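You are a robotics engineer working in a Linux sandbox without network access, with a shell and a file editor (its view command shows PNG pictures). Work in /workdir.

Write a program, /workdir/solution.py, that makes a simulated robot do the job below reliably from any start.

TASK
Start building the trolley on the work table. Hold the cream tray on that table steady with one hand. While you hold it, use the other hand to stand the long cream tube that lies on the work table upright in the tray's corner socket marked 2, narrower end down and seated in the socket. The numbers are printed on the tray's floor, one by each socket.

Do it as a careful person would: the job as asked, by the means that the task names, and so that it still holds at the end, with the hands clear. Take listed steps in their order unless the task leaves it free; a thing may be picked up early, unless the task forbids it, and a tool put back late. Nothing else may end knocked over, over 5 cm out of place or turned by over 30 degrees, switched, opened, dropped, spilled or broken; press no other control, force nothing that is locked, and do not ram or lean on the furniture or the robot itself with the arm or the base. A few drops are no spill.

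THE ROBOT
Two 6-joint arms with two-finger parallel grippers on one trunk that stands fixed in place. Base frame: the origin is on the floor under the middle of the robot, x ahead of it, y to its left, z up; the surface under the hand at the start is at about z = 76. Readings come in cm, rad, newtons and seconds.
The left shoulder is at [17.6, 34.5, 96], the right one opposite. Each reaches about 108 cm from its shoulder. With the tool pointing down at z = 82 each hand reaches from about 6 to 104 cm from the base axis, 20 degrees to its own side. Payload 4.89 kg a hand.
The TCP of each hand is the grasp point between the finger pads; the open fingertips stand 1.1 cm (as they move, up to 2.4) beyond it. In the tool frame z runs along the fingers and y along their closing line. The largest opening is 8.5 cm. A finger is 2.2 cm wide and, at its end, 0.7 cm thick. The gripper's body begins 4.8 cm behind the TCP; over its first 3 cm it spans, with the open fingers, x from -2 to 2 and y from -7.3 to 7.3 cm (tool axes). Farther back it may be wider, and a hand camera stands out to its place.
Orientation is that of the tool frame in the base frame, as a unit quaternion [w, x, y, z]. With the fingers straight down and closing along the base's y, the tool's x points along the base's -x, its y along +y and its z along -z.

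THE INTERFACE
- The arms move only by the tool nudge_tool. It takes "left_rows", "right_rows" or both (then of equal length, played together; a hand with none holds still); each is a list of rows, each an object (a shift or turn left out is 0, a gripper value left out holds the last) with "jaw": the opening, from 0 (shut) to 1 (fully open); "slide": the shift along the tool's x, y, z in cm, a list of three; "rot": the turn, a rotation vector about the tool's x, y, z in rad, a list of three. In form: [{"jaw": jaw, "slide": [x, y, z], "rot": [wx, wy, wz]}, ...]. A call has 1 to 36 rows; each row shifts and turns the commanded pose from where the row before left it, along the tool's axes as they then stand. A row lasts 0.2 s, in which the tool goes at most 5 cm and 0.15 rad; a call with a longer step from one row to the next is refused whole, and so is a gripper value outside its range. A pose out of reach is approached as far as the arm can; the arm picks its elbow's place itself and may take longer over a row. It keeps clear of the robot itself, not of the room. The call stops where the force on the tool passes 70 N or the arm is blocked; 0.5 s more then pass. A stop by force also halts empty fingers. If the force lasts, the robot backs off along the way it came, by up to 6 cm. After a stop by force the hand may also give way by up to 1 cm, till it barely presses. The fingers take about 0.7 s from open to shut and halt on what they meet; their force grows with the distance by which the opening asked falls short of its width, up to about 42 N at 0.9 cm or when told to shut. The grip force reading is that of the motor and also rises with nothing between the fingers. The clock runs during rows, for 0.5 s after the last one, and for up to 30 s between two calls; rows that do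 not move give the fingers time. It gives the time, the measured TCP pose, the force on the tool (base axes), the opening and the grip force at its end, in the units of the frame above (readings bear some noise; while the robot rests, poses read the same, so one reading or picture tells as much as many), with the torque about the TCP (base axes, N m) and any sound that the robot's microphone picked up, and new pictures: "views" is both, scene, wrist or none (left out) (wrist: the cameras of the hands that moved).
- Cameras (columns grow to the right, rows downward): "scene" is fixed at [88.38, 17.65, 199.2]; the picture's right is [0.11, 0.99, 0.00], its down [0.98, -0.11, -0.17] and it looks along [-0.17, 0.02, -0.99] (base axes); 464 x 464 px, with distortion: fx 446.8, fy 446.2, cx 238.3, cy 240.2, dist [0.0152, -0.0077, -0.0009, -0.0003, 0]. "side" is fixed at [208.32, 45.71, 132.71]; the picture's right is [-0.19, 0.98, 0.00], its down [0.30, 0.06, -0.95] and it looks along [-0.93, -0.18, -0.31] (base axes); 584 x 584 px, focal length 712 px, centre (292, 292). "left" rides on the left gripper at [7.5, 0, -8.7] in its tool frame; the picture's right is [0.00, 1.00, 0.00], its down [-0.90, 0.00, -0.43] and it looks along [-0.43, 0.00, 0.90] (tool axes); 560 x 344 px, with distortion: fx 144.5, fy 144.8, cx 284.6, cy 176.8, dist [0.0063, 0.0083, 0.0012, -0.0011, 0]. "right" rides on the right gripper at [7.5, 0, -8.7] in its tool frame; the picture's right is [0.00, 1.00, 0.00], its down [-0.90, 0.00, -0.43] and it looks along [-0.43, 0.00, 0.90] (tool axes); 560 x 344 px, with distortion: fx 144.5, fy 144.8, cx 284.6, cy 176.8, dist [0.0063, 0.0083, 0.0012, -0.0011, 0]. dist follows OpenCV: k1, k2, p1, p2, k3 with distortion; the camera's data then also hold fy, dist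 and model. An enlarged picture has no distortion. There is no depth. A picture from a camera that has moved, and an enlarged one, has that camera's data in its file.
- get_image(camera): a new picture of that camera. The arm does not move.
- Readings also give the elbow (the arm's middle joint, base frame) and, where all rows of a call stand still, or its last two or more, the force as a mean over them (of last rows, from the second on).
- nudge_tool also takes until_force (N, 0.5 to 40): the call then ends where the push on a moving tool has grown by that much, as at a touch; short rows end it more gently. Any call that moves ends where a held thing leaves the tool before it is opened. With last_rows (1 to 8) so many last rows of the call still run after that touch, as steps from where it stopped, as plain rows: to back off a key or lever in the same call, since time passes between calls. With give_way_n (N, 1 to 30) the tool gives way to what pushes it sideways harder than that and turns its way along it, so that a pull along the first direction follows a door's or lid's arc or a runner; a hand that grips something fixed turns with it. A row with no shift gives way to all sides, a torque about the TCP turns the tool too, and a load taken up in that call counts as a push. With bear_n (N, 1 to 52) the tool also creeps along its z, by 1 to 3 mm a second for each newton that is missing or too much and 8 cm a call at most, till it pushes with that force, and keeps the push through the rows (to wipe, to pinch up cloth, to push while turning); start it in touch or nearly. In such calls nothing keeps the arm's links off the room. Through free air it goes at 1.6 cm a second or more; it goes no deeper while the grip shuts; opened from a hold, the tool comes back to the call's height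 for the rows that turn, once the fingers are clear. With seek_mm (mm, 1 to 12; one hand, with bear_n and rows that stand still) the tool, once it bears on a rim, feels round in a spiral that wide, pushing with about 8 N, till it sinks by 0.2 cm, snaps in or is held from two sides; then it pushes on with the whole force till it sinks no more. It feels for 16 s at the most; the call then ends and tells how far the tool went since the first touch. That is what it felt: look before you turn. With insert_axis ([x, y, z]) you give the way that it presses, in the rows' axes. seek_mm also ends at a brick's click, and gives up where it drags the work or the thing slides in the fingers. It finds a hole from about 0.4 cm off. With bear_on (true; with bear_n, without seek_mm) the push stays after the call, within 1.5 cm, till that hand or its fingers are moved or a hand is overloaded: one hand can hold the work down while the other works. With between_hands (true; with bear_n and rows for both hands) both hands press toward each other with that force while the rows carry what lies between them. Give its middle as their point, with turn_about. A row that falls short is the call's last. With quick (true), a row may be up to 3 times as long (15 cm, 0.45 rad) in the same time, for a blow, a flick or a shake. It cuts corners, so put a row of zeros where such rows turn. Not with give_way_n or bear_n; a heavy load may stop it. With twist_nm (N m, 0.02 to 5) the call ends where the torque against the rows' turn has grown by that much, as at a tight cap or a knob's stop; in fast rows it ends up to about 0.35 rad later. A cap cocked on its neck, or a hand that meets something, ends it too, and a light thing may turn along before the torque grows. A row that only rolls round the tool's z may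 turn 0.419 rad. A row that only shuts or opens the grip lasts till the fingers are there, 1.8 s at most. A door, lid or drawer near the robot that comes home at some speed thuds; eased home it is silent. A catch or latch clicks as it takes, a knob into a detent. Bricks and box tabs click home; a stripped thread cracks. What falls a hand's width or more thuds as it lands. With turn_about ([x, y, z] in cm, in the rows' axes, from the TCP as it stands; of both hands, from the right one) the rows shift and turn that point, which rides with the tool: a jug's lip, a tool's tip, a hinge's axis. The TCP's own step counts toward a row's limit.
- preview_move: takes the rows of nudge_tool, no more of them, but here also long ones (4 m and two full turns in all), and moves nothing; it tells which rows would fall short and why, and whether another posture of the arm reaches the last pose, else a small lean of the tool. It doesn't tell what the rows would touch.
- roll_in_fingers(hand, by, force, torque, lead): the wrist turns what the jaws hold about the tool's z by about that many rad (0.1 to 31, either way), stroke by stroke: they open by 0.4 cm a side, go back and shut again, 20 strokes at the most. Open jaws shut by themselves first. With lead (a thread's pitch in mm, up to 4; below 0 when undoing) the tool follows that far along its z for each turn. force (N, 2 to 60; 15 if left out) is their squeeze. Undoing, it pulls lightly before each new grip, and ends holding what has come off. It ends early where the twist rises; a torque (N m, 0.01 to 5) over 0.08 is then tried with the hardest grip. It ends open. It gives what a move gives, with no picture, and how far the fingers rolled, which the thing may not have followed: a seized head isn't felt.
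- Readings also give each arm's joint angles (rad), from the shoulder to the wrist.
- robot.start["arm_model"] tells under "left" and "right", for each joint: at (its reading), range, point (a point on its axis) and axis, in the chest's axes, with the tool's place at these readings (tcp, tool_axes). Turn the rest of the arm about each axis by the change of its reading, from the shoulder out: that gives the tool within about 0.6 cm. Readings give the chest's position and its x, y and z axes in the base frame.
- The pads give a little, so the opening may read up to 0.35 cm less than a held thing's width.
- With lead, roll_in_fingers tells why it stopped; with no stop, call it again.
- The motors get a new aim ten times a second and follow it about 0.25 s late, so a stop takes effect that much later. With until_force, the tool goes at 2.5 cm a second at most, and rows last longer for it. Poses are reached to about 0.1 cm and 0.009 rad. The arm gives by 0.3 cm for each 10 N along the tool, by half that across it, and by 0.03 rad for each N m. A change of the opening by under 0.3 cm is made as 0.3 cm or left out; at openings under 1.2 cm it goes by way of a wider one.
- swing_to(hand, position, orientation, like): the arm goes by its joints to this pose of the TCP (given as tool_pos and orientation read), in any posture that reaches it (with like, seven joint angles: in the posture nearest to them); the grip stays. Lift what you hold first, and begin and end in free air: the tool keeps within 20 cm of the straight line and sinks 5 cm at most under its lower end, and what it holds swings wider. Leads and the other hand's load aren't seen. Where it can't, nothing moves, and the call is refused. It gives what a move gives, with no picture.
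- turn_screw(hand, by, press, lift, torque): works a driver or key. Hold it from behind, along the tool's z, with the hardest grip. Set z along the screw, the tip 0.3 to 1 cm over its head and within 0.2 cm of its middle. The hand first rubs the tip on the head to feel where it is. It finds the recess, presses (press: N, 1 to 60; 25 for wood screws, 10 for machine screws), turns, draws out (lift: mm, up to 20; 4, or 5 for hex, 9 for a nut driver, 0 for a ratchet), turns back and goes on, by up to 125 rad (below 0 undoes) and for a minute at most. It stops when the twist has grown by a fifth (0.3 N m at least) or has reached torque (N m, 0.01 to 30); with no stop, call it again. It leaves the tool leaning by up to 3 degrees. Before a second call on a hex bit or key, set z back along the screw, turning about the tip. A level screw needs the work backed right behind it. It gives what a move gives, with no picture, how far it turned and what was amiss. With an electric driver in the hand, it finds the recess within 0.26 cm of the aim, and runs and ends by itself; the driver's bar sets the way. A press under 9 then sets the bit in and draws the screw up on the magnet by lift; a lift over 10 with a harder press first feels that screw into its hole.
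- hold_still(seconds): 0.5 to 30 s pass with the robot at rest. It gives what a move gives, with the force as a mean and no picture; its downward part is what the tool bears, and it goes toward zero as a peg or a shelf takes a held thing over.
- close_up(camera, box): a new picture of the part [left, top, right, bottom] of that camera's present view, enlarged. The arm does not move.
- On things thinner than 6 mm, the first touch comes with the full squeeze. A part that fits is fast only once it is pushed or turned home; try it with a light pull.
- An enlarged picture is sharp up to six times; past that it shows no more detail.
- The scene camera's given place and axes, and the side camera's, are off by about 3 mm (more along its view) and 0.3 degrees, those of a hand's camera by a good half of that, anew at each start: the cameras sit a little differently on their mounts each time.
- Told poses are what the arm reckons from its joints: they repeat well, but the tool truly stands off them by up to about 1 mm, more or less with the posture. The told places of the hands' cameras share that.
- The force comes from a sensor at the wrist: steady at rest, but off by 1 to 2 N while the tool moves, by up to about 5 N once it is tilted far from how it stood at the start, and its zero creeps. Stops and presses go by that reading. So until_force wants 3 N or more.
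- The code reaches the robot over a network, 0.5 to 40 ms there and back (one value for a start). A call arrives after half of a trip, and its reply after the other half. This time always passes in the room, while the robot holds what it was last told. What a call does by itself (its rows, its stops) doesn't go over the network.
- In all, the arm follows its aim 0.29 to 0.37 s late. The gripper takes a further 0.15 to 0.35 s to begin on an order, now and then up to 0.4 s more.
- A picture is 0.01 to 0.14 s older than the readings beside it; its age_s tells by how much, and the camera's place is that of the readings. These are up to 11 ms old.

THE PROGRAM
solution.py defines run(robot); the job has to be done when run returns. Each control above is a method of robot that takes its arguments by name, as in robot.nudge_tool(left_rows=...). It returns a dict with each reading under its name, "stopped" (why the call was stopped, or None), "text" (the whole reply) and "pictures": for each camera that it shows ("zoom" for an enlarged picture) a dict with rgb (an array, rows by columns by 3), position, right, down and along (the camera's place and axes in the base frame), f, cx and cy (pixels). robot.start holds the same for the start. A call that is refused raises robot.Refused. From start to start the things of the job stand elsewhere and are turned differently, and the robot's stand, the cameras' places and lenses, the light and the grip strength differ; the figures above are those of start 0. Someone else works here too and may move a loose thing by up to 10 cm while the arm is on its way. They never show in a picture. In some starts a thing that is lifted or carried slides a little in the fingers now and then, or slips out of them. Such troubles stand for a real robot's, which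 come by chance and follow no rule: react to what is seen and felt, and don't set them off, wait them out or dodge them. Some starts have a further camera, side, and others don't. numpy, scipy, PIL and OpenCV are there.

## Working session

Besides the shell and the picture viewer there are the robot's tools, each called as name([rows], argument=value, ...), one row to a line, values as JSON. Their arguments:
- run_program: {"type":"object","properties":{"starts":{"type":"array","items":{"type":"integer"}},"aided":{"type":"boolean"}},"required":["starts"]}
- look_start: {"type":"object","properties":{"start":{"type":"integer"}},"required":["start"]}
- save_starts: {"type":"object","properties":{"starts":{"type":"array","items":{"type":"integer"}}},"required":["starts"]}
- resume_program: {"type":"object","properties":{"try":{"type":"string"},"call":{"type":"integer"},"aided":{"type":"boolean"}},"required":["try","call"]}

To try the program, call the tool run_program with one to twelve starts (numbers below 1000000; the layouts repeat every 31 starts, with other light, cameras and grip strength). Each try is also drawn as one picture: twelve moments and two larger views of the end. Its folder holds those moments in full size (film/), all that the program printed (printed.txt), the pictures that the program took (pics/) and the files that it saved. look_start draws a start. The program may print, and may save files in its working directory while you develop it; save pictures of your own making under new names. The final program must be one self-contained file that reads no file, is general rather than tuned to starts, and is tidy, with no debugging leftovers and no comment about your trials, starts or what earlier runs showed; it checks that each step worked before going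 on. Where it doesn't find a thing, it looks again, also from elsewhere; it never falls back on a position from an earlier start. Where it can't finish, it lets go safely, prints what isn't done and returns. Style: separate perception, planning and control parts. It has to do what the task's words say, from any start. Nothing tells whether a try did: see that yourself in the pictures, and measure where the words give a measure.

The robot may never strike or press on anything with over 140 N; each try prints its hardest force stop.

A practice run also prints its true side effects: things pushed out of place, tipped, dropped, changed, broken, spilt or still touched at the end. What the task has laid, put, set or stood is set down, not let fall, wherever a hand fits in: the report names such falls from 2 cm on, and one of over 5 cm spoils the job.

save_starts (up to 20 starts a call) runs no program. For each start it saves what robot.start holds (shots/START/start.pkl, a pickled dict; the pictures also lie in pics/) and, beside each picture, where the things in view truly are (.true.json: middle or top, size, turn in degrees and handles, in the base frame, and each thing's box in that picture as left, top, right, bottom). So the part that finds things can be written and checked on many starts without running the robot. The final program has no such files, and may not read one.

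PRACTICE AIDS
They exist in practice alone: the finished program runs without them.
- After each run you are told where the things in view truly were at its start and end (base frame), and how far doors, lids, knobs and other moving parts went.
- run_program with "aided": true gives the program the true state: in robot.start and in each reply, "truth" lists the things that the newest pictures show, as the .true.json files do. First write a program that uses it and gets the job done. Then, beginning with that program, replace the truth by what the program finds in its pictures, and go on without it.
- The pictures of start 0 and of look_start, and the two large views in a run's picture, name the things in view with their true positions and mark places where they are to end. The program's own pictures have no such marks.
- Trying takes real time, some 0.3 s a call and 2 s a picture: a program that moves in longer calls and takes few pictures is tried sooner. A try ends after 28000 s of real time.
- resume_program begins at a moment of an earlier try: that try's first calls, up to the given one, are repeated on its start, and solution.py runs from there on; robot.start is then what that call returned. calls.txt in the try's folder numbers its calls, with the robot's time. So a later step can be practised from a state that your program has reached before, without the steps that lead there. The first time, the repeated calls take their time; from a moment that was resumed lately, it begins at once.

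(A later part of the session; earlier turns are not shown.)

```bash
cd /workdir/dev; cat parts/00_head.py parts/10_geometry.py; cat parts/30_planning.py
```

```text
"""Stand the trolley's tube in socket 2 of its tray while the other hand holds the tray.

The file has five parts: geometry, perception, planning, control and the job itself.
Lengths are in cm, angles in rad, forces in N, and places in the robot's base frame.
"""
import contextlib
import itertools
from dataclasses import dataclass, replace

import cv2
import numpy as np
from scipy import ndimage
from scipy.optimize import least_squares
from scipy.spatial.transform import Rotation

HANDS = ("left", "right")
UP = np.array([0.0, 0.0, 1.0])
WANTED_SOCKET = 2

TABLE_Z = 76.0
TUBE_LENGTH = 34.0
TUBE_RADIUS = 1.765
SPIGOT_LENGTH = 2.0
SPIGOT_RADIUS = 1.565
SOCKET_GRID = (16.5, 25.0)      # half distances between the sockets
MOUTH_RADIUS = 1.72
CHAMFER = 0.12
FLOOR_Z = TABLE_Z + 1.1         # the tray's floor
RIM_Z = TABLE_Z + 4.5
WALL_MIDDLE = 0.7               # how far a wall's middle stands outside the socket grid
WALL_OUTSIDE = 1.57             # and its outer face
FULL_OPENING = 8.5


class Trouble(Exception):
    """A step did not work; the message says what was seen or felt."""


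class DeadEnd(Trouble):
    """There is nothing to try as things lie."""


# ======================================================================================
# Geometry
# ======================================================================================

def unit(vector):
    return vector / np.linalg.norm(vector)


def level(angle):
    """The horizontal unit vector with this azimuth."""
    return np.array([np.cos(angle), np.sin(angle), 0.0])


def azimuth(vector):
    return float(np.arctan2(vector[1], vector[0]))


def angle_between(a, b):
    return float(np.arccos(np.clip(unit(a) @ unit(b), -1.0, 1.0)))


def on_sight_line(eye, points, height):
    """Where the lines from an eye through points reach a height."""
    return eye + (points - eye) * (height - eye[2]) / (points[..., 2:] - eye[2])


def turn_matrix(rotation_vector):
    return Rotation.from_rotvec(rotation_vector).as_matrix()


def turn_onto(a, b):
    """The least rotation that takes the direction a to the direction b."""
    axis = np.cross(a, b)
    size = np.linalg.norm(axis)
    return np.eye(3) if size < 1e-9 else turn_matrix(axis / size * angle_between(a, b))


def segment_distances(a0, a1, b0, b1):
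    """The distance of every segment a0-a1 from every segment b0-b1."""
    u, v = (a1 - a0)[:, None], (b1 - b0)[None]
    w = a0[:, None] - b0[None]
    uu, vv, uv = (u * u).sum(-1) + 1e-9, (v * v).sum(-1) + 1e-9, (u * v).sum(-1)
    uw, vw = (u * w).sum(-1), (v * w).sum(-1)
    s = np.clip((uv * vw - vv * uw) / (uu * vv - uv * uv + 1e-9), 0, 1)
    t = np.clip((uv * s + vw) / vv, 0, 1)
    s = np.clip((uv * t - uw) / uu, 0, 1)
    return np.linalg.norm(w + s[..., None] * u - t[..., None] * v, axis=-1)


def capsule_gap(first, second):
    """The least gap between two sets of capsules, each a row of end, end, radius."""
    distances = segment_distances(first[:, :3], first[:, 3:6], second[:, :3], second[:, 3:6])
    return float((distances - first[:, 6, None] - second[None, :, 6]).min())


def capsule(a, b, radius):
    return np.concatenate([a, b, [radius]])


@dataclass(frozen=True, eq=False)
class Pose:
    """A place and a rotation matrix whose columns are the tool's axes."""
    place: np.ndarray
    axes: np.ndarray

    def __matmul__(self, other):
        return Pose(self.place + self.axes @ other.place, self.axes @ other.axes)

    def inverse(self):
        return Pose(-self.axes.T @ self.place, self.axes.T)

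    def shifted(self, shift):
        return Pose(self.place + shift, self.axes)

    def turned(self, turn, about):
        return Pose(about + turn @ (self.place - about), turn @ self.axes)

    def step_to(self, other):
        """The shift and the rotation vector, both in this pose's axes, that lead to other."""
        return (self.axes.T @ (other.place - self.place),
                Rotation.from_matrix(self.axes.T @ other.axes).as_rotvec())

    def line_to(self, other, stride):
        """Poses along the straight line to other, no more than stride apart."""
        shift, turn = self.step_to(other)
        count = int(max(np.linalg.norm(shift) / stride, np.linalg.norm(turn) / 0.08)) + 1
        return [Pose(self.place + self.axes @ shift * k, self.axes @ turn_matrix(turn * k))
                for k in np.arange(1, count + 1) / count]

    def sweep_to(self, other, arch, long_way):
        """Poses on an arch to other that turn about the vertical and tilt no more than needed."""
        turn = other.axes @ self.axes.T
        yaw = np.arctan2(turn[1, 0] - turn[0, 1], turn[0, 0] + turn[1, 1])
        tilt = Rotation.from_matrix(turn_matrix(-yaw * UP) @ turn).as_rotvec()
        yaw -= long_way * np.copysign(2 * np.pi, yaw)
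        return [Pose(self.place + k * (other.place - self.place) + arch * np.sin(np.pi * k) * UP,
                     turn_matrix(k * yaw * UP) @ turn_matrix(k * tilt) @ self.axes)
                for k in np.linspace(0, 1, 25)]


@dataclass(frozen=True, eq=False)
class Tube:
    """The middle of the tube's narrow end, and the direction in which that end points."""
    tip: np.ndarray
    heading: np.ndarray

    def at(self, distance):
        """The point on the axis at this distance from the tip."""
        return self.tip - distance * self.heading

    @property
    def middle(self):
        return self.at(TUBE_LENGTH / 2)

    def points(self, first=0.0, last=TUBE_LENGTH):
        """Points along the axis between two distances from the tip."""
        return self.at(np.linspace(first, last, 18)[:, None])

    def flipped(self):
        return Tube(self.at(TUBE_LENGTH), -self.heading)

    def seen_from(self, pose):
        return Tube(pose.axes.T @ (self.tip - pose.place), pose.axes.T @ self.heading)

    def carried_by(self, pose):
        return Tube(pose.place + pose.axes @ self.tip, pose.axes @ self.heading)

    def distance_to(self, other):
        """How far the end that differs most lies from the other tube's."""
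        return max(np.linalg.norm(self.at(d) - other.at(d)) for d in (0, TUBE_LENGTH))

    def body(self):
        return capsule(self.at(1.0), self.at(TUBE_LENGTH - 1.0), TUBE_RADIUS)[None]


def lying_tube(middle, angle):
    heading = level(angle)
    centre = np.array([middle[0], middle[1], TABLE_Z + TUBE_RADIUS])
    return Tube(centre + heading * TUBE_LENGTH / 2, heading)


@dataclass(frozen=True, eq=False)
class Tray:
    """The tray's middle at rim height, its turn, and which corner is the wanted socket."""
    middle: np.ndarray
    yaw: float
    wanted: int = 0

    CORNER_SIGNS = np.array([[1, -1], [1, 1], [-1, 1], [-1, -1]])

    @property
    def axes(self):
        return np.column_stack([level(self.yaw), level(self.yaw + np.pi / 2), UP])

    def outward(self, local):
        """Base-frame places of points given in the tray's own axes, from the rim down."""
        return self.middle + np.asarray(local, float) @ self.axes.T

    @property
    def corners(self):
        return self.outward(np.c_[self.CORNER_SIGNS * SOCKET_GRID, np.zeros(4)])

    @property
    def socket(self):
        return self.corners[self.wanted]

    def moved(self, shift, turn=0.0):
        return replace(self, middle=self.middle + [shift[0], shift[1], 0.0], yaw=self.yaw + turn)

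    def distance_to(self, other):
        return float(np.linalg.norm(self.corners - other.corners, axis=1).max())

    def distance_outside(self, points):
        """How far points lie outside the tray's outline, seen from above; negative inside."""
        excess = np.abs(((points - self.middle) @ self.axes)[..., :2]) - SOCKET_GRID
        outside = np.linalg.norm(np.maximum(excess, 0), axis=-1)
        return outside + np.minimum(excess.max(-1), 0) - WALL_OUTSIDE

    def resting(self, tube):
        """The tube as it rests on the table, in the tray or across its walls."""
        heading = level(azimuth(tube.heading))
        stations = np.linspace(-TUBE_LENGTH / 2, TUBE_LENGTH / 2, 69)
        outside = self.distance_outside(tube.middle + stations[:, None] * heading)
        support = np.select([outside > 0, outside > -WALL_OUTSIDE], [TABLE_Z, RIM_Z - 0.2], FLOOR_Z)
        slopes = np.linspace(-0.3, 0.3, 121)
        heights = (support - slopes[:, None] * stations).max(1) + TUBE_RADIUS
        best = np.argmin(heights + 0.01 * abs(slopes))
        heading = unit(heading + slopes[best] * UP)
        return Tube(np.r_[tube.middle[:2], heights[best]] + heading * TUBE_LENGTH / 2, heading)

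    def walls(self):
        """The four walls as capsules that reach up to the rim."""
        ends = self.outward(np.c_[self.CORNER_SIGNS * np.add(SOCKET_GRID, 0.4), [-1.7] * 4])
        return np.array([capsule(ends[k - 1], ends[k], 1.7) for k in range(4)])


# ======================================================================================
# Planning
# ======================================================================================

REAL_JOINTS = [0, 1, 3, 4, 5, 6]
CAMERA_IN_TOOL = np.array([7.5, 0.0, -8.7])
GRIP_LEAN = np.radians(30)      # the fingers lean toward the tip, so the hand's camera sees it
GRIP_FROM_TIP = 12.0
GRIP_ABOVE_AXIS = 1.0
LOOK_HEIGHT = 9.0
HOVER = 3.2                     # the tip's height over the rim while the socket is measured
WAITING_TILT = np.radians(15)
NARROW_OPENING = 5.0
FINGERTIPS_ON_TOP = 3.4         # this far above a grip, the shut fingers touch the tube's top
TRUNK_POLE = capsule([-2.0, 0.0, 80.0], [-2.0, 0.0, 175.0], 6.0)[None]


def by_cost(option):
    return option[0]


def other_hand(hand):
    return HANDS[1 - HANDS.index(hand)]


class Arm:
    """Closed-form kinematics of one arm, elbow up, and a capsule model of its links."""

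    def __init__(self, start, hand):
        model = start["arm_model"][hand]
        points = np.array(model["point"])[REAL_JOINTS] + start["chest position"]
        axes = np.array(model["axis"])[REAL_JOINTS]
        tcp = np.array(model["tcp"]) + start["chest position"]
        self.side = np.sign(axes[0, 2])
        self.base = points[0]
        self.upper = np.linalg.norm(np.cross(points[2] - points[1], axes[1]))
        self.fore = np.linalg.norm(np.cross(points[3] - points[2], axes[1]))
        self.offset = (points[4] - points[0]) @ axes[1]
        self.wrist = abs((points[5] - points[4]) @ axes[4])
        self.hand = abs((tcp - points[4]) @ axes[5])
        self.limits = np.array(model["range"])[REAL_JOINTS] + [0.1, -0.1]
        self.limits[2, 0] = 0.22
        self.limits[4] = (0.45, np.pi - 0.45)

    def _chain(self, q):
        out = level(self.side * q[0])
        across = level(self.side * q[0] + np.pi / 2)
        elbow = self.base + self.upper * (np.sin(q[1]) * out + np.cos(q[1]) * UP)
        bend = q[1] + q[2]
        wrist = elbow + self.fore * (np.sin(bend) * out + np.cos(bend) * UP)
        pitch = bend - q[3]
        link = np.cos(pitch) * out - np.sin(pitch) * UP
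        normal = np.sin(pitch) * out + np.cos(pitch) * UP
        z = -np.sin(q[4]) * normal + self.side * np.cos(q[4]) * across
        beside = -np.sin(q[4]) * across - self.side * np.cos(q[4]) * normal
        x = -np.cos(q[5]) * link - self.side * np.sin(q[5]) * beside
        y = self.side * np.sin(q[5]) * link - np.cos(q[5]) * beside
        place = wrist + self.offset * across + self.wrist * link + self.hand * z
        return Pose(place, np.column_stack([x, y, z])), elbow, wrist, across, link

    def pose(self, q):
        return self._chain(q)[0]

    def joints(self, pose):
        """The joint angles for a pose, or None where it is out of reach."""
        x, z = pose.axes[:, 0], pose.axes[:, 2]
        centre = pose.place - self.hand * z - self.base
        radius = np.hypot(centre[0], centre[1])
        if radius < abs(self.offset) + 8:
            return None
        swing = azimuth(centre) - np.arcsin(self.offset / radius)
        out, across = level(swing), level(swing + np.pi / 2)
        size = np.hypot(z @ out, z[2])
        if size < 0.2:
            return None
        link = (z @ out * UP - z[2] * out) / size
        wrist = centre - self.wrist * link
        forward, height = wrist @ out, wrist[2]
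        cosine = ((forward ** 2 + height ** 2 - self.upper ** 2 - self.fore ** 2)
                  / (2 * self.upper * self.fore))
        if abs(cosine) > 1:
            return None
        elbow = np.arccos(cosine)
        shoulder = (np.arctan2(forward, height)
                    - np.arctan2(self.fore * np.sin(elbow), self.upper + self.fore * cosine))
        pitch = shoulder + elbow - np.arctan2(-link[2], link @ out)
        beside = (z @ across * z - across) / size
        q = np.array([self.side * swing, shoulder, elbow, (pitch + 1.3) % (2 * np.pi) - 1.3,
                      np.arctan2(size, self.side * z @ across),
                      np.arctan2(-self.side * x @ beside, -x @ link)])
        return q if np.all((q >= self.limits[:, 0]) & (q <= self.limits[:, 1])) else None

    def strain(self, q):
        """A cost that grows as the arm is stretched or its joints near their ends."""
        span = np.sqrt(self.upper ** 2 + self.fore ** 2 + 2 * self.upper * self.fore * np.cos(q[2]))
        spare = self.upper + self.fore - span
        return (4 / (spare + 0.5) + 0.6 * (q[4] - np.pi / 2) ** 2 + 0.03 * abs(q[5])
                + 3 * max(0, abs(q[5]) - 2.6) + 3 * max(0, q[2] - 2.4))

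    def body(self, q, jaws=FULL_OPENING):
        """Capsules from the shoulder out; the last three are the camera and the fingers."""
        pose, elbow, wrist, across, link = self._chain(q)
        inward = self.side * across
        x, y, z = pose.axes.T
        tcp, bend = pose.place, wrist + self.offset * across
        camera = tcp + pose.axes @ CAMERA_IN_TOOL
        root, tip = (jaws / 2 + 1.25) * y, (jaws / 2 + 0.35) * y
        ends = tcp + (1.8 - 1.2 * (jaws / FULL_OPENING) ** 3) * z     # the fingers lengthen as they shut
        return np.array([
            capsule(self.base, self.base + 15 * inward, 7.0),
            capsule(self.base + 13.8 * inward, elbow + 13.8 * inward, 6.0),
            capsule(elbow, elbow + 16 * inward, 6.5),
            capsule(elbow, wrist, 5.0),
            capsule(wrist - 2 * inward, bend, 4.5),
            capsule(bend - 2 * link, bend + self.wrist * link, 4.5),
            capsule(tcp - (self.hand + 2) * z, tcp - 10 * z, 4.3),
            capsule(tcp - 6 * z - 5 * y, tcp - 6 * z + 5 * y, 2.4),
            capsule(camera - y, camera + y, 2.6),
            capsule(tcp - 4 * z - root, ends - tip, 1.1),
            capsule(tcp - 4 * z + root, ends + tip, 1.1)])

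    @property
    def park(self):
        """A posture beside the work, out of the other arm's way and the cameras' view."""
        return np.array([-0.85, -0.25, 1.95, 1.70, np.pi / 2, -0.3])


def lowest(capsules):
    return float((np.minimum(capsules[:, 2], capsules[:, 5]) - capsules[:, 6]).min())


def leaning_axes(along, approach, lean):
    """Tool axes with the camera toward along and the fingers leaning that way from approach."""
< truncated lines 372-438 >
...elf):
        return other_hand(self.stander)


def standing_pose(held, tip, facing):
    """The tool pose that has the held tube upright with its tip at this place."""
    axes = leaning_axes(-UP, level(facing), GRIP_LEAN)
    axes = turn_onto(axes @ held.heading, -UP) @ axes
    return Pose(tip - axes @ held.tip, axes)


def tilted_pose(held, tip, facing, toward, tilt):
    """The same, but with the tube's upper end tilted toward a direction."""
    return standing_pose(held, tip, facing).turned(turn_matrix(tilt * np.cross(UP, toward)), tip)


def waiting_pose(held, tray, facing):
    """The tool pose that has the tube near the socket, leaning in over the tray."""
    inward = unit(tray.middle - tray.socket)
    return tilted_pose(held, tray.socket + 4 * UP + 6 * inward, facing, inward, WAITING_TILT)


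def backing_off(facing):
    return 3 * UP - 9 * level(facing)


def lookout_pose(base, target):
    """A pose high over the table from which the hand's camera sees the area around a target."""
    forward = level(azimuth(target - base))
    reach = np.clip((target - base) @ forward - 15, 35, 75)
    return Pose(np.r_[(base + reach * forward)[:2], TABLE_Z + 42],
                leaning_axes(-forward, -UP, np.radians(-20)))


def free_places(near, tray, room):
    """Ways to lay the tube on bare table, each with a cost for crowding and for the way there."""
    for dx, dy in itertools.product(np.arange(-55, 56, 5.0), repeat=2):
        if room.around(near.middle + [dx, dy, 0]) < 5:
            continue
        for angle in np.radians(np.arange(0, 360, 15)):
            laid = lying_tube(near.middle + [dx, dy, 0], angle)
            space = min(room.around(laid.points()).min(), tray.distance_outside(laid.points()).min())
            if space >= 5:
                yield laid, (0.025 * np.hypot(dx, dy) + 0.15 * angle_between(laid.heading, near.heading)
                             + 0.03 * max(0, 12 - space) ** 2)


def wall_holds():
    """Grips on the tray's walls with some wall in the camera's view, and a cost for leaning."""
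    for axis, sign in itertools.product((0, 1), (1, -1)):
        normal, along = sign * np.eye(3)[axis], np.eye(3)[1 - axis]
        span = SOCKET_GRID[1 - axis] - 6.0
        for offset, camera_to, lean, tilt in itertools.product(
                np.linspace(-span, span, 7), (1, -1), (-15, 0, 15, 25, 35, 45, 52), (0, 6, 12)):
            if SOCKET_GRID[1 - axis] - camera_to * offset < 10 + 0.2 * lean:
                continue
            place = normal * (SOCKET_GRID[axis] + WALL_MIDDLE) + along * offset - 0.7 * UP
            approach = -np.cos(np.radians(tilt)) * UP - np.sin(np.radians(tilt)) * normal
            axes = leaning_axes(camera_to * along, approach, np.radians(lean))
            yield Hold(Pose(place, axes)), abs(lean) / 60 + tilt / 3


class Planner:
    """Chooses grips, places and collision-free routes for the two arms."""

    def __init__(self, start):
        self.arms = {hand: Arm(start, hand) for hand in HANDS}
        self.fixtures = {other_hand(hand): np.vstack([arm.body(arm.park), TRUNK_POLE])
                         for hand, arm in self.arms.items()}
        self.random = np.random.default_rng(0)
        self.misgrips = []      # hand, opening and pose of each grip that didn't get the tube

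    def reach(self, hand, poses):
        """Joint angles for poses that follow one another closely, or None if one fails."""
        chain = []
        for pose in poses:
            q = self.arms[hand].joints(pose)
            if q is None or (chain and abs(q[5] - chain[-1][5]) > 2.0):
                return None
            chain.append(q)
        return chain

    def _strain(self, hand, chain):
        return max(self.arms[hand].strain(q) for q in chain)

    def standing_chain(self, hand, tray, facing):
        """Joint angles with the tube seated, hovering, waiting, and let go of."""
        seated = standing_pose(STANDING_GRIP.held, tray.socket - SPIGOT_LENGTH * UP, facing)
        return self.reach(hand, [seated, seated.shifted(7 * UP),
                                 waiting_pose(STANDING_GRIP.held, tray, facing),
                                 seated.shifted(backing_off(facing))])

    def roles(self, tray, stander):
        """The best way for this hand to stand the tube while the other holds, or None."""
        holder = other_hand(stander)
        arm, holder_arm = self.arms[stander], self.arms[holder]
        stands = []
        for facing in azimuth(tray.socket - arm.base) + np.radians(np.arange(-70, 71, 7)):
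            chain = self.standing_chain(stander, tray, facing)
            if chain:
                body = np.vstack([arm.body(q) for q in chain] + [
                    STANDING_GRIP.held.carried_by(arm.pose(q)).body() for q in chain[1:3]])
                stands.append((self._strain(stander, chain), facing, body))
        if not stands:
            return None
        holds = []
        for hold, cost in wall_holds():
            pose = hold.pose(tray)
            chain = self.reach(holder, [pose, pose.shifted(LOOK_HEIGHT * UP)])
            if chain and np.linalg.norm(pose.place - tray.socket) > 15:
                holds.append((cost + self._strain(holder, chain), hold, chain))
        best = None
        for hold_cost, hold, chain in sorted(holds, key=by_cost):
            if best and hold_cost + min(entry[0] for entry in stands) >= best.cost:
                break
            bodies = [holder_arm.body(q) for q in chain]
            if lowest(bodies[0][:-2]) < RIM_Z - 0.3:
                continue
            for stand_cost, facing, body in stands:
                if best and hold_cost + stand_cost >= best.cost:
                    continue
                gap = capsule_gap(np.vstack(bodies), body)
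                cost = hold_cost + stand_cost + 0.25 * max(0, 12 - gap)
                if gap > 3 and (best is None or cost < best.cost):
                    best = Roles(stander, facing, hold, cost)
        return best

    def raising_poses(self, hand, held, tray, facing):
        """A lying and an upright pose between which the tube is raised; none if out of reach.

        They lie so that the tray would catch the tube, which rolls far on the bare table.
        """
        ahead = level(facing)
        waiting = held.carried_by(waiting_pose(held, tray, facing)).tip
        options = []
        for dx, dy, tilt in itertools.product(np.arange(-21, 22, 3), np.arange(-21, 22, 3), (90, 70, 50)):
            spot = tray.middle + [dx, dy, 3.0]
            outside = tray.distance_outside(spot + np.array([[0], [12], [24]]) * ahead)
            poses = [tilted_pose(held, spot - 6 * ahead + 2 * UP, facing, ahead, np.radians(tilt)),
                     standing_pose(held, spot, facing)]
            options.append((np.maximum(outside + [8, 10, 4], 0).sum() + (90 - tilt) / 5
                            + 0.25 * np.linalg.norm(spot - waiting), poses))
        for _, poses in sorted(options, key=by_cost):
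            chain = self.reach(hand, poses)
            if chain and self._strain(hand, chain) < 2.5 and all(
                    self._gaps(hand, q, self.fixtures[hand], held).min() > 2 for q in chain):
                return poses
        return []

    def grip_cost(self, hand, grip, tube, tray):
        """The cost of taking or laying the tube with this grip, or None if it can't be done."""
        pose = grip.pose(tube)
        chain = self.reach(hand, [pose, pose.shifted(LOOK_HEIGHT * UP)])
        if chain is None:
            return None
        for jaws in np.linspace(grip.jaws, min(grip.jaws, 2 * TUBE_RADIUS), 3):
            body = self.arms[hand].body(chain[0], jaws)
            if lowest(body[:-2]) < RIM_Z - 1.0 or capsule_gap(body[4:], tray.walls()) < -0.5:
                return None
        if self._gaps(hand, chain[1], self.fixtures[hand], grip.held)[[0, 1, 3, 4]].min() < 2.0:
            return None
        if any((hand, grip.jaws) == misgrip[:2] and np.linalg.norm(misgrip[2].place - pose.place) < 2
               and misgrip[2].axes[:, 0] @ pose.axes[:, 0] > 0.9 for misgrip in self.misgrips):
            return None
        return self._strain(hand, chain)

    def standing_grip(self, hand, tube, tray):
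        """The grip with which this hand takes the tube to stand it, or None."""
        for jaws in (FULL_OPENING, NARROW_OPENING):
            grip = replace(STANDING_GRIP, jaws=jaws)
            if self.grip_cost(hand, grip, tube, tray) is not None:
                return grip
        return None

    def lay_place(self, hand, grip, near, tray, room):
        """The best free place for this hand to lay the tube down, or None."""
        options = [(cost + strain, laid) for laid, cost in free_places(near, tray, room)
                   if (strain := self.grip_cost(hand, grip, laid, tray)) is not None]
        return min(options, key=by_cost)[1] if options else None

    def relay(self, tube, tray, room, stander):
        """A hand, grip and free place to lay the tube so that stander can take it, or None."""
        takes = [(cost + strain, hand, grip) for hand in HANDS for grip, cost in moving_grips()
                 if (strain := self.grip_cost(hand, grip, tube, tray)) is not None]
        places = [(cost + strain, laid) for laid, cost in free_places(tube, tray, room)
                  if (strain := self.grip_cost(stander, STANDING_GRIP, laid, tray)) is not None]
        takes = sorted(takes, key=by_cost)[:60]
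        best, best_cost = None, np.inf
        for place_cost, laid in sorted(places, key=by_cost):
            for take_cost, hand, grip in takes:
                if place_cost + take_cost >= best_cost:
                    break
                lay_cost = self.grip_cost(hand, grip.shut, laid, tray)
                if lay_cost is None:
                    continue
                rolls = [self.arms[hand].joints(pose)[5]
                         for pose in (grip.pose(tube), grip.shut.pose(laid))]
                cost = place_cost + take_cost + lay_cost + 0.2 * abs(rolls[1] - rolls[0])
                if cost < best_cost:
                    best, best_cost = (hand, grip, laid), cost
        return best

    def roll(self, tube, tray, room):
        """A hand, a pose for its shut fingers on the tube, and the way to roll it free; or None."""
        raised = Tube(tube.tip + FINGERTIPS_ON_TOP * UP, tube.heading)
        options = [(cost + strain, hand, shut) for hand in HANDS for grip, cost in moving_grips()
                   if (strain := self.grip_cost(hand, shut := replace(grip, jaws=0.0), raised, tray))
                   is not None]
        if not options:
            return None

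        def space(direction):
            points = tube.points() + 5 * direction
            outside = tray.distance_outside(points)
            return np.where(outside > 0, np.minimum(outside, room.around(points)),
                            -outside - WALL_OUTSIDE).mean()

        sideways = level(azimuth(tube.heading) + np.pi / 2)
        return *min(options, key=by_cost)[1:], max(sideways, -sideways, key=space)

    def is_stuck(self, tube):
        """Whether several grips have failed on the tube where it lies."""
        return sum(capsule_gap(tube.body(), capsule(pose.place, pose.place, 0)[None]) < 1
                   for _, _, pose in self.misgrips) >= 3

    def _gaps(self, hand, q, obstacles, held):
        """A posture's gaps to the obstacles, to the arm itself, and to the height of the rim."""
        arm = self.arms[hand]
        body = arm.body(q)
        gaps = [capsule_gap(body[2:], obstacles), capsule_gap(body[6:], body[[0, 1, 3]]) + 1.5,
                lowest(body[2:]) - RIM_Z]
        if held is None:
            return np.array(gaps)
        load = held.carried_by(arm.pose(q)).body()
        return np.array(gaps + [capsule_gap(load, obstacles), capsule_gap(load, body[:4]),
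                                lowest(load) - RIM_Z])

    def route(self, hand, start, goal, obstacles, held=None):
        """Joint waypoints from start to goal that keep above the tray and clear of obstacles."""
        arm = self.arms[hand]
        obstacles = np.vstack([obstacles, TRUNK_POLE])
        at_goal = self._gaps(hand, goal, obstacles, held)
        if at_goal[::3].min() < 0.5:
            raise Trouble(f"something is where the {hand} arm should go")
        least = np.minimum(np.minimum(at_goal, self._gaps(hand, start, obstacles, held)), 2.5) - 0.3

        def is_clear(points):
                count = int(np.abs((b - a) * [3, 3, 2, 1.3, 1.3, 0.7]).sum() / 0.15) + 2
                if any((self._gaps(hand, q, obstacles, held) < least).any()
                       for q in np.linspace(a, b, count)):
                    return False
            return True

        def raised(q, height):
            lifted = arm.joints(arm.pose(q).shifted(height * UP))
            return lifted if lifted is not None else q - [0, height / 90, 0, 0, 0, 0]

        def candidates():
            for arch, long_way in itertools.product((0, 2, 4, 7) if held else (), (False, True)):
                chain = self.reach(hand, arm.pose(start).sweep_to(arm.pose(goal), arch, long_way))
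                if chain and np.abs(np.diff(chain, axis=0)).max() < 0.35:
                    yield chain
            yield [start, goal]
            for height in (4, 8, 14, 22):
                yield [start, raised((start + goal) / 2, height), goal]
                yield [start, raised(start, height), raised(goal, height), goal]
            for spread in np.linspace(0.1, 0.8, 300):
                shares = np.sort(self.random.random((self.random.integers(1, 3), 1)), axis=0)
                detours = self.random.normal(0, spread, (len(shares), 6)) * [1, 0.6, 0.8, 0.6, 0.4, 0.6]
                yield [start, *np.clip(start + (goal - start) * shares + detours, *arm.limits.T), goal]

        for points in candidates():
            if is_clear(points):
                return points
        raise Trouble(f"no clear route for the {hand} arm")

    def poses_along(self, hand, waypoints, stride, twist):
        """Tool poses along joint waypoints, one for each row, starting and ending gently."""
        arm = self.arms[hand]
        postures = np.vstack([np.linspace(a, b, int(np.abs(b - a).max() / 0.05) + 2)
                              for a, b in zip(waypoints, waypoints[1:])])
        poses = [arm.pose(q) for q in postures]
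        steps = np.linalg.norm([a.step_to(b) for a, b in zip(poses, poses[1:])], axis=2)
        rows = np.r_[0, np.cumsum((steps / [stride, twist]).max(1) + 1e-6)]
        count = int(rows[-1]) + 3
        speeds = np.minimum(np.minimum(np.arange(count) + 1, count - np.arange(count)), 2.5)
        times = np.cumsum(speeds) / speeds.sum() * rows[-1]
        return [arm.pose(q) for q in np.transpose([np.interp(times, rows, joint) for joint in postures.T])]
```

```bash
cd /workdir/dev; sed -n 128,205p parts/30_planning.py; cat parts/40_control.py parts/50_job.py
```

```text
def lowest(capsules):
    return float((np.minimum(capsules[:, 2], capsules[:, 5]) - capsules[:, 6]).min())


def leaning_axes(along, approach, lean):
    """Tool axes with the camera toward along and the fingers leaning that way from approach."""
    x = np.cos(lean) * along - np.sin(lean) * approach
    z = np.sin(lean) * along + np.cos(lean) * approach
    return np.column_stack([x, np.cross(z, x), z])


@dataclass(frozen=True, eq=False)
class Grip:
    """A way to take the tube: where, how far leaning, the camera to which end, how wide open.

    With a skew, the hand stands turned against the tube, which the jaws swing in as they shut.
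    """
    from_tip: float
    lean: float
    camera_to: int = 1
    jaws: float = FULL_OPENING
    skew: float = 0.0

    def pose(self, tube):
        approach = unit(tube.heading[2] * tube.heading - UP)
        along = turn_matrix(self.skew * approach) @ tube.heading
        return Pose(tube.at(self.from_tip) - GRIP_ABOVE_AXIS * approach,
                    leaning_axes(self.camera_to * along, approach, self.lean))

    @property
    def shut(self):
        return replace(self, skew=0.0)

    @property
    def held(self):
        """The tube in the tool's frame."""
        tube = lying_tube(np.zeros(3), 0.0)
        return tube.seen_from(self.shut.pose(tube))


STANDING_GRIP = Grip(GRIP_FROM_TIP, GRIP_LEAN)


def moving_grips():
    """Grips for moving the tube on the table, each with a cost for being awkward."""
    for from_end, lean, camera_to, (jaws, skew) in itertools.product(
            np.arange(8.0, 30.0, 3.0), (30, 42, 52, 20, 0, -20), (1, -1),
            ((FULL_OPENING, 0.0), (NARROW_OPENING, 0.0), (FULL_OPENING, 0.22), (FULL_OPENING, -0.22))):
        from_tip = from_end if camera_to > 0 else TUBE_LENGTH - from_end
        cost = ((from_end - 16) ** 2 / 30 + abs(lean - 30) / 20 + (FULL_OPENING - jaws) / 7
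                + 5 * abs(skew))
        yield Grip(from_tip, np.radians(lean), camera_to, jaws, skew), cost


@dataclass(frozen=True, eq=False)
class Hold:
    """A way to hold the tray, in the tray's own axes."""
    local: Pose

    def pose(self, tray):
        return Pose(tray.outward(self.local.place), tray.axes @ self.local.axes)


@dataclass(frozen=True, eq=False)
class Roles:
    """Which hand stands the tube and from which side, and how the other holds the tray."""
    stander: str
    facing: float
    hold: Hold
    cost: float

    @property
    def holder(self):
        return other_hand(self.stander)


def standing_pose(held, tip, facing):
    """The tool pose that has the held tube upright with its tip at this place."""
# ======================================================================================
# Control
# ======================================================================================

MAX_ROWS = 36


class Driver:
    """Turns poses into calls of the robot and keeps its newest readings."""

    def __init__(self, robot):
        self.robot = robot
        self.readings = robot.start

    def pose(self, hand):
        w, x, y, z = self.readings[f"{hand}_orientation"]
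        return Pose(np.array(self.readings[f"{hand}_tool_pos"]),
                    Rotation.from_quat([x, y, z, w]).as_matrix())

    def joints(self, hand):
        return np.array(self.readings[f"{hand}_joint angles"])[REAL_JOINTS]

    def opening(self, hand):
        return self.readings[f"{hand}_grip_width"]

    def force(self, hand):
        return np.array(self.readings[f"{hand}_wrist_force"])

    def _nudge(self, **arguments):
        self.readings = self.robot.nudge_tool(**arguments)
        return self.readings["stopped"]

    def _rows(self, hand, poses):
        steps = (a.step_to(b) for a, b in zip([self.pose(hand), *poses], poses))
        return [{"slide": shift.tolist(), "rot": turn.tolist()} for shift, turn in steps]

    def follow(self, paths, **options):
        """Runs each hand through its poses; gives the reason if that was stopped."""
        for first in range(0, max(map(len, paths.values())), MAX_ROWS):
            rows = {f"{hand}_rows": self._rows(hand, poses[first:first + MAX_ROWS])
                    for hand, poses in paths.items() if len(poses) > first}
            count = max(map(len, rows.values()))
            stopped = self._nudge(**{name: some + [{}] * (count - len(some))
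                                     for name, some in rows.items()}, **options)
            if stopped:
                return stopped
        return None

    def straight(self, hand, goal, stride=1.5, **options):
        return self.follow({hand: self.pose(hand).line_to(goal, stride)}, **options)

    def set_jaws(self, hand, opening):
        self._nudge(**{f"{hand}_rows": [{"jaw": opening / FULL_OPENING}, {}, {}]})

    def rest(self, seconds=0.5):
        self.readings = self.robot.hold_still(seconds=seconds)



# ======================================================================================
# The job
# ======================================================================================

ROUNDS = 30
DEAD_ENDS = 3                   # so many in a row end the job
RELAY_COST = 3.0
TUBE_OPENINGS = (3.3, 3.8)      # what the jaws read with the tube well between them
WALL_OPENINGS = (1.0, 2.6)
SEATING_FORCES = (22, 31, 40)


class Job:
    """The steps of the task. Each checks its result and raises Trouble where it isn't right."""

    def __init__(self, robot):
        self.refused = robot.Refused
        self.driver = Driver(robot)
        self.eyes = Eyes(robot, self.driver.pose)
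        self.planner = Planner(robot.start)
        self.tray = self.tube = self.room = None
        self.carrier = self.grip = self.held = None
        self.standing, self.seated = None, False

    # ---- Moving ---------------------------------------------------------------------------

    def travel(self, hand, goal):
        """Takes a hand along a clear route to a pose or to joint angles."""
        arms, driver, other = self.planner.arms, self.driver, other_hand(hand)
        posture = arms[hand].joints(goal) if isinstance(goal, Pose) else goal
        if posture is None:
            raise Trouble(f"the {hand} hand can't reach its goal")
        if np.abs(posture - driver.joints(hand)).max() < 0.02:
            return
        obstacles = [arms[other].body(driver.joints(other))]
        if self.carrier == other:
            obstacles.append(self.held.carried_by(driver.pose(other)).body())
        if self.standing:
            obstacles.append(self.standing.body())
        held = self.held if self.carrier == hand else None
        waypoints = self.planner.route(hand, driver.joints(hand), posture, np.vstack(obstacles), held)
        poses = self.planner.poses_along(hand, waypoints, *((3.0, 0.1) if held else (4.0, 0.12)))
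        stopped = driver.follow({hand: poses})
        if stopped or np.linalg.norm(driver.pose(hand).place - poses[-1].place) > 1.5:
            raise Trouble(f"the {hand} hand didn't arrive: {stopped or 'it fell short'}")

    def slide(self, hand, goal, stride=1.5, **options):
        """Takes a hand straight to a pose on a way that should be free."""
        if self.planner.arms[hand].joints(goal) is None:
            raise Trouble(f"the {hand} hand can't reach its goal")
        stopped = self.driver.straight(hand, goal, stride, **options)
        if stopped:
            raise Trouble(f"the {hand} hand was stopped: {stopped}")

    def rise(self, hand, height):
        """Lifts a hand straight up, if it is lower than that, as far as the arm reaches."""
        pose = self.driver.pose(hand)
        for lift in np.arange(height - pose.place[2], 0.5, -1.0):
            if self.planner.arms[hand].joints(pose.shifted(lift * UP)) is not None:
                return self.slide(hand, pose.shifted(lift * UP))

    def retire(self, hand):
        """Opens an empty hand, lifts it clear of the tray, and parks it."""
        if self.driver.opening(hand) < NARROW_OPENING - 0.5:
            self.driver.set_jaws(hand, NARROW_OPENING)
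        self.rise(hand, RIM_Z + 7)
        self.travel(hand, self.planner.arms[hand].park)

    def withdraw(self):
        """Lets go of the tray, lays down what is still held, and parks both arms."""
        if self.carrier:
            self.driver.set_jaws(self.carrier, 0)
            if self.driver.opening(self.carrier) > 2.0:
                with contextlib.suppress(Trouble):
                    self.retire(other_hand(self.carrier))
                self.put_back()
            self.carrier = None
        first, second = sorted(HANDS, key=self.driver.opening)
        try:
            self.retire(first)
        except Trouble:
            first, second = second, first
            self.retire(first)
        self.retire(second)

    # ---- Looking --------------------------------------------------------------------------

    def views(self):
        """Views of the table: the fixed camera's twice, then the hands' from above."""
        yield self.eyes.look("scene")
        self.driver.rest(2.0)
        yield self.eyes.look("scene")
        scene = self.eyes.lens("scene").pose
        middle = on_sight_line(scene.place, scene.place + scene.axes[:, 2], TABLE_Z)
        for shift, hand in itertools.product((0, -20, 20), HANDS):
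            try:
                self.travel(hand, lookout_pose(self.planner.arms[hand].base, middle + [shift, 0, 0]))
            except Trouble:
                continue
            yield self.eyes.look(hand)
            self.retire(hand)

    def survey(self):
        """Finds the tray, its wanted socket and the lying tube."""
        tray = None
        for view in self.views():
            tray = tray or self.eyes.find_tray(view, self.tray)
            found = tray and self.eyes.find_tube(view, tray)
            if found:
                self.tray, (self.tube, self.room), self.standing = tray, found, None
                return self.withdraw()
        raise DeadEnd("the tube wasn't found" if tray else "the tray's socket wasn't found")

    def check_grip(self):
        opening = self.driver.opening(self.carrier)
        if not TUBE_OPENINGS[0] < opening < TUBE_OPENINGS[1]:
            raise Trouble(f"the {self.carrier} jaws read {opening:.1f} cm, not the tube's width")

    def measure_held(self):
        """Checks that the tube is still well in the fingers, and finds how it sits there."""
        hand = self.carrier
        self.check_grip()
        held = self.eyes.tube_in(hand, self.held)
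        if held is None:
            raise Trouble(f"the tube isn't seen in the {hand} hand")
        self.held, meant = held, self.grip.held
        along = held.tip @ held.heading - self.grip.from_tip
        deeper = held.at(held.tip @ held.heading)[2] - meant.at(meant.tip @ meant.heading)[2]
        if angle_between(held.heading, meant.heading) > 0.36 or abs(along) > 4.5 or deeper > 1.0:
            raise Trouble(f"the tube has slid too far in the {hand} hand")

    # ---- Handling the tube ----------------------------------------------------------------

    def see_tube(self, hand, with_ends=True):
        seen = self.eyes.tube_under(hand, self.tube, self.tray, with_ends)
        if seen is None:
            raise Trouble("the tube is no longer where it was seen")
        return seen

    def reach_for(self, hand, grip):
        """Puts the open fingers round the lying tube, looking again at each height on the way."""
        for height in (3.5, 0.0):
            self.tube = self.see_tube(hand)
            self.slide(hand, grip.pose(self.tube).shifted(height * UP), 0.5, until_force=8)
        seen = self.see_tube(hand, with_ends=False)
        if np.linalg.norm(seen.at(grip.from_tip) - self.tube.at(grip.from_tip)) > 1.0:
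            raise Trouble("the tube has moved between the fingers")

    def take(self, hand, grip):
        """Picks the lying tube up."""
        self.driver.set_jaws(hand, grip.jaws)
        self.planner.misgrips.append((hand, grip.jaws, grip.pose(self.tube)))
        self.travel(hand, grip.pose(self.tube).shifted(LOOK_HEIGHT * UP))
        self.reach_for(hand, grip)
        if grip.skew:
            self.tube = grip.held.carried_by(self.driver.pose(hand))
        self.carrier, self.grip = hand, grip.shut
        self.held = self.tube.seen_from(self.driver.pose(hand))
        self.driver.set_jaws(hand, 0)
        self.check_grip()
        self.planner.misgrips.clear()
        self.slide(hand, self.driver.pose(hand).shifted(LOOK_HEIGHT * UP))
        self.check_grip()

    def roll(self, hand, grip, direction):
        """Rolls the tube away from what it lies against, in strokes of the shut fingertips."""
        self.planner.misgrips.clear()
        self.driver.set_jaws(hand, 0)
        self.travel(hand, grip.pose(self.tube).shifted(LOOK_HEIGHT * UP))
        on_top = grip.pose(self.see_tube(hand)).shifted(FINGERTIPS_ON_TOP * UP)
        for offset in (-0.4, 1.0, 2.4):
            start = on_top.shifted(offset * direction)
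            self.slide(hand, start.shifted(1.5 * UP), 0.5, until_force=6)
            if not self.driver.straight(hand, start.shifted(-0.9 * UP), 0.15, until_force=4):
                break
            pressing = self.driver.pose(hand).shifted(-0.2 * UP)
            self.driver.follow({hand: [pressing, *pressing.line_to(pressing.shifted(2.8 * direction), 0.3)]})
            self.rise(hand, start.place[2] + 1.5)
        self.rise(hand, RIM_Z + 7)

    def lay(self, place):
        """Sets the held tube down by touch, and lets go of it."""
        hand, pose = self.carrier, self.grip.pose(place)
        above = self.driver.pose(hand).place - pose.place
        if np.hypot(*above[:2]) > 1.5 or angle_between(self.driver.pose(hand).axes[:, 0], pose.axes[:, 0]) > 0.1:
            self.rise(hand, self.driver.pose(hand).place[2] + RIM_Z + 3
                      - lowest(self.held.carried_by(self.driver.pose(hand)).body()))
            self.travel(hand, pose.shifted(LOOK_HEIGHT * UP))
        self.driver.straight(hand, pose.shifted(0.8 * UP), 0.5, until_force=6)
        self.driver.straight(hand, pose.shifted(-0.3 * UP), 0.2, until_force=5)
        self.driver.set_jaws(hand, self.grip.jaws)
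        self.carrier = None

    def put_back(self):
        """Lays the held tube where it was taken from if the hand is still there, or on bare table."""
        hand, place = self.carrier, self.tube
        pose = self.driver.pose(hand)
        if np.hypot(*(pose.place - self.grip.pose(place).place)[:2]) > 1.5:
            self.tray = self.eyes.find_tray(self.eyes.look("scene"), self.tray) or self.tray
            place = self.planner.lay_place(hand, self.grip, place, self.tray, self.room) or place
        if self.held.carried_by(pose).heading[2] < -0.8:
            facing = azimuth(pose.axes[:, 2])
            for lowered in self.planner.raising_poses(hand, self.held, self.tray, facing)[::-1]:
                with contextlib.suppress(Trouble):
                    self.travel(hand, lowered)
                self.check_grip()
        self.lay(place)

    # ---- Holding the tray -----------------------------------------------------------------

    def hold_tray(self, roles):
        """Grips a wall of the tray; gives the tray as it was last seen."""
        hand = roles.holder
        self.driver.set_jaws(hand, NARROW_OPENING)
        self.travel(hand, roles.hold.pose(self.tray).shifted(LOOK_HEIGHT * UP))
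        tray = (self.eyes.tray_under(hand, self.tray)
                or self.eyes.find_tray(self.eyes.look("scene"), self.tray))
        if tray is None or tray.distance_to(self.tray) > 3.0:
            raise Trouble("the tray is no longer where it was seen")
        for height in (3.5, 0.0):
            self.slide(hand, roles.hold.pose(tray).shifted(height * UP), 0.5, until_force=8)
        self.driver.set_jaws(hand, 0)
        self.check_hold(hand)
        return tray

    def check_hold(self, hand):
        if not WALL_OPENINGS[0] < self.driver.opening(hand) < WALL_OPENINGS[1]:
            raise Trouble(f"the {hand} hand hasn't got the tray's wall")

    # ---- Standing the tube ----------------------------------------------------------------

    def tip(self):
        return self.held.carried_by(self.driver.pose(self.carrier)).tip

    def is_caught(self, lift):
        """Lifts the upright tube with a light pull; tells whether the socket holds it back."""
        goal = self.driver.pose(self.carrier).shifted(lift * UP)
        return lift > 0.3 and bool(self.driver.straight(self.carrier, goal, 0.25, until_force=4.5))

    def lower(self, mouth, facing):
        """Lowers the tip till it is resisted; tells whether it is in the socket, not on its rim."""
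        hand = self.carrier
        for _ in range(3):
            self.slide(hand, standing_pose(self.held, mouth + 0.6 * UP, facing), 0.5)
            if np.hypot(*(self.tip() - mouth)[:2]) < 0.05:
                break
        past_home = standing_pose(self.held, mouth - (SPIGOT_LENGTH + 0.6) * UP, facing)
        self.driver.straight(hand, past_home, 0.15, until_force=6)
        return mouth[2] - self.tip()[2] > 0.6

    def learn_from_rim(self, mouth):
        """A tip that rests on the rim is at the rim's height: moves it there along the sight line."""
        pose, eye = self.driver.pose(self.carrier), self.eyes.lens(self.carrier).pose.place
        tube = self.held.carried_by(pose)
        edge = tube.tip + SPIGOT_RADIUS * level(azimuth(eye - tube.tip))
        tip = tube.tip + on_sight_line(eye, edge, mouth[2]) - edge
        self.held = Tube(tip, unit(tip - tube.at(self.grip.from_tip))).seen_from(pose)

    def enter(self, socket, roles):
        """Guides the tip into the socket until its push fit resists; gives the mouth's place."""
        hand = self.carrier
        for _ in range(10):
            if self.is_caught(socket[2] + HOVER - self.tip()[2]):
                return socket
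            self.slide(hand, standing_pose(self.held, socket + HOVER * UP, roles.facing), 1.0)
            self.check_hold(roles.holder)
            mouth, tip_is_there = self.eyes.mouth_and_tip(hand, socket, self.held)
            if not tip_is_there:
                if mouth is None and self.is_caught(1.2):
                    return socket
                self.measure_held()
            elif mouth is not None and np.hypot(*(mouth - socket)[:2]) < 0.6:
                if self.lower(mouth, roles.facing):
                    return mouth
                self.learn_from_rim(mouth)
            socket = socket if mouth is None else mouth
        raise Trouble("the tube doesn't enter the socket")

    def press_home(self, mouth):
        """Presses the tube down, harder each time, until no gap is seen or it yields no more."""
        hand = self.carrier
        for force in SEATING_FORCES:
            before = self.driver.pose(hand)
            self.driver.straight(hand, before.shifted(-2.4 * UP), 0.1, until_force=force)
            if self.eyes.is_seated(hand, mouth):
                return True
            if force > SEATING_FORCES[0] and before.place[2] - self.driver.pose(hand).place[2] < 0.06:
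                return True
        return False

    def stand(self, roles, grip):
        """Takes the tube, holds the tray, seats the tube, and lets go of the tube first."""
        hand = roles.stander
        self.take(hand, grip)
        self.measure_held()
        for pose in self.planner.raising_poses(hand, self.held, self.tray, roles.facing):
            self.travel(hand, pose)
        self.travel(hand, waiting_pose(self.held, self.tray, roles.facing))
        self.measure_held()
        tray = self.hold_tray(roles)
        mouth = self.enter(tray.socket, roles)
        self.seated = self.press_home(mouth)
        self.driver.set_jaws(hand, FULL_OPENING)
        self.carrier, self.standing = None, Tube(mouth - SPIGOT_LENGTH * UP, -UP)
        self.slide(hand, self.driver.pose(hand).shifted(backing_off(roles.facing)), 1.0)

    # ---- The whole ------------------------------------------------------------------------

    def work(self):
        """Stands the tube, or first moves it to where the hand that must stand it can take it."""
        planner, options = self.planner, []
        for hand in HANDS:
            roles = planner.roles(self.tray, hand)
            if roles:
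                grip = planner.standing_grip(hand, self.tube, self.tray)
                options.append((roles.cost + (0 if grip else RELAY_COST), roles, grip))
        if not options:
            raise DeadEnd("the arms can't reach both the socket and a wall of the tray")
        for _, roles, grip in [] if planner.is_stuck(self.tube) else sorted(options, key=by_cost):
            if grip:
                return self.stand(roles, grip)
            relay = planner.relay(self.tube, self.tray, self.room, roles.stander)
            if relay:
                hand, grip, place = relay
                self.take(hand, grip)
                return self.lay(place)
        roll = planner.roll(self.tube, self.tray, self.room)
        if roll is None:
            raise DeadEnd("neither hand can reach the tube")
        return self.roll(*roll)

    def give_up(self):
        """Lowers what is still held until it touches, opens the hands and parks them."""
        with contextlib.suppress(Trouble, self.refused):
            self.withdraw()
        if self.carrier:
            pose = self.driver.pose(self.carrier)
            self.driver.straight(self.carrier, pose.shifted((TABLE_Z + 2 - pose.place[2]) * UP), 0.5,
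                                 until_force=5)
            self.driver.set_jaws(self.carrier, NARROW_OPENING)
            self.carrier = None
            self.give_up()

    def run(self):
        """Works in rounds, each from parked arms and a new look; gives what isn't done, or None."""
        dead_ends = 0
        for _ in range(ROUNDS):
            try:
                self.withdraw()
                if self.standing and self.eyes.is_standing(self.standing):
                    return None if self.seated else "the tube stands in the socket, but not home"
                self.survey()
                self.work()
            except (Trouble, self.refused) as trouble:
                print(f"Trouble: {trouble}.")
                dead_ends = dead_ends + 1 if isinstance(trouble, DeadEnd) else 0
                if dead_ends == DEAD_ENDS:
                    break
        self.give_up()
        return "the tube isn't seen standing in the socket"


def run(robot):
    missing = Job(robot).run()
    print(f"Not done: {missing}." if missing else f"The tube stands seated in socket {WANTED_SOCKET}.")
```

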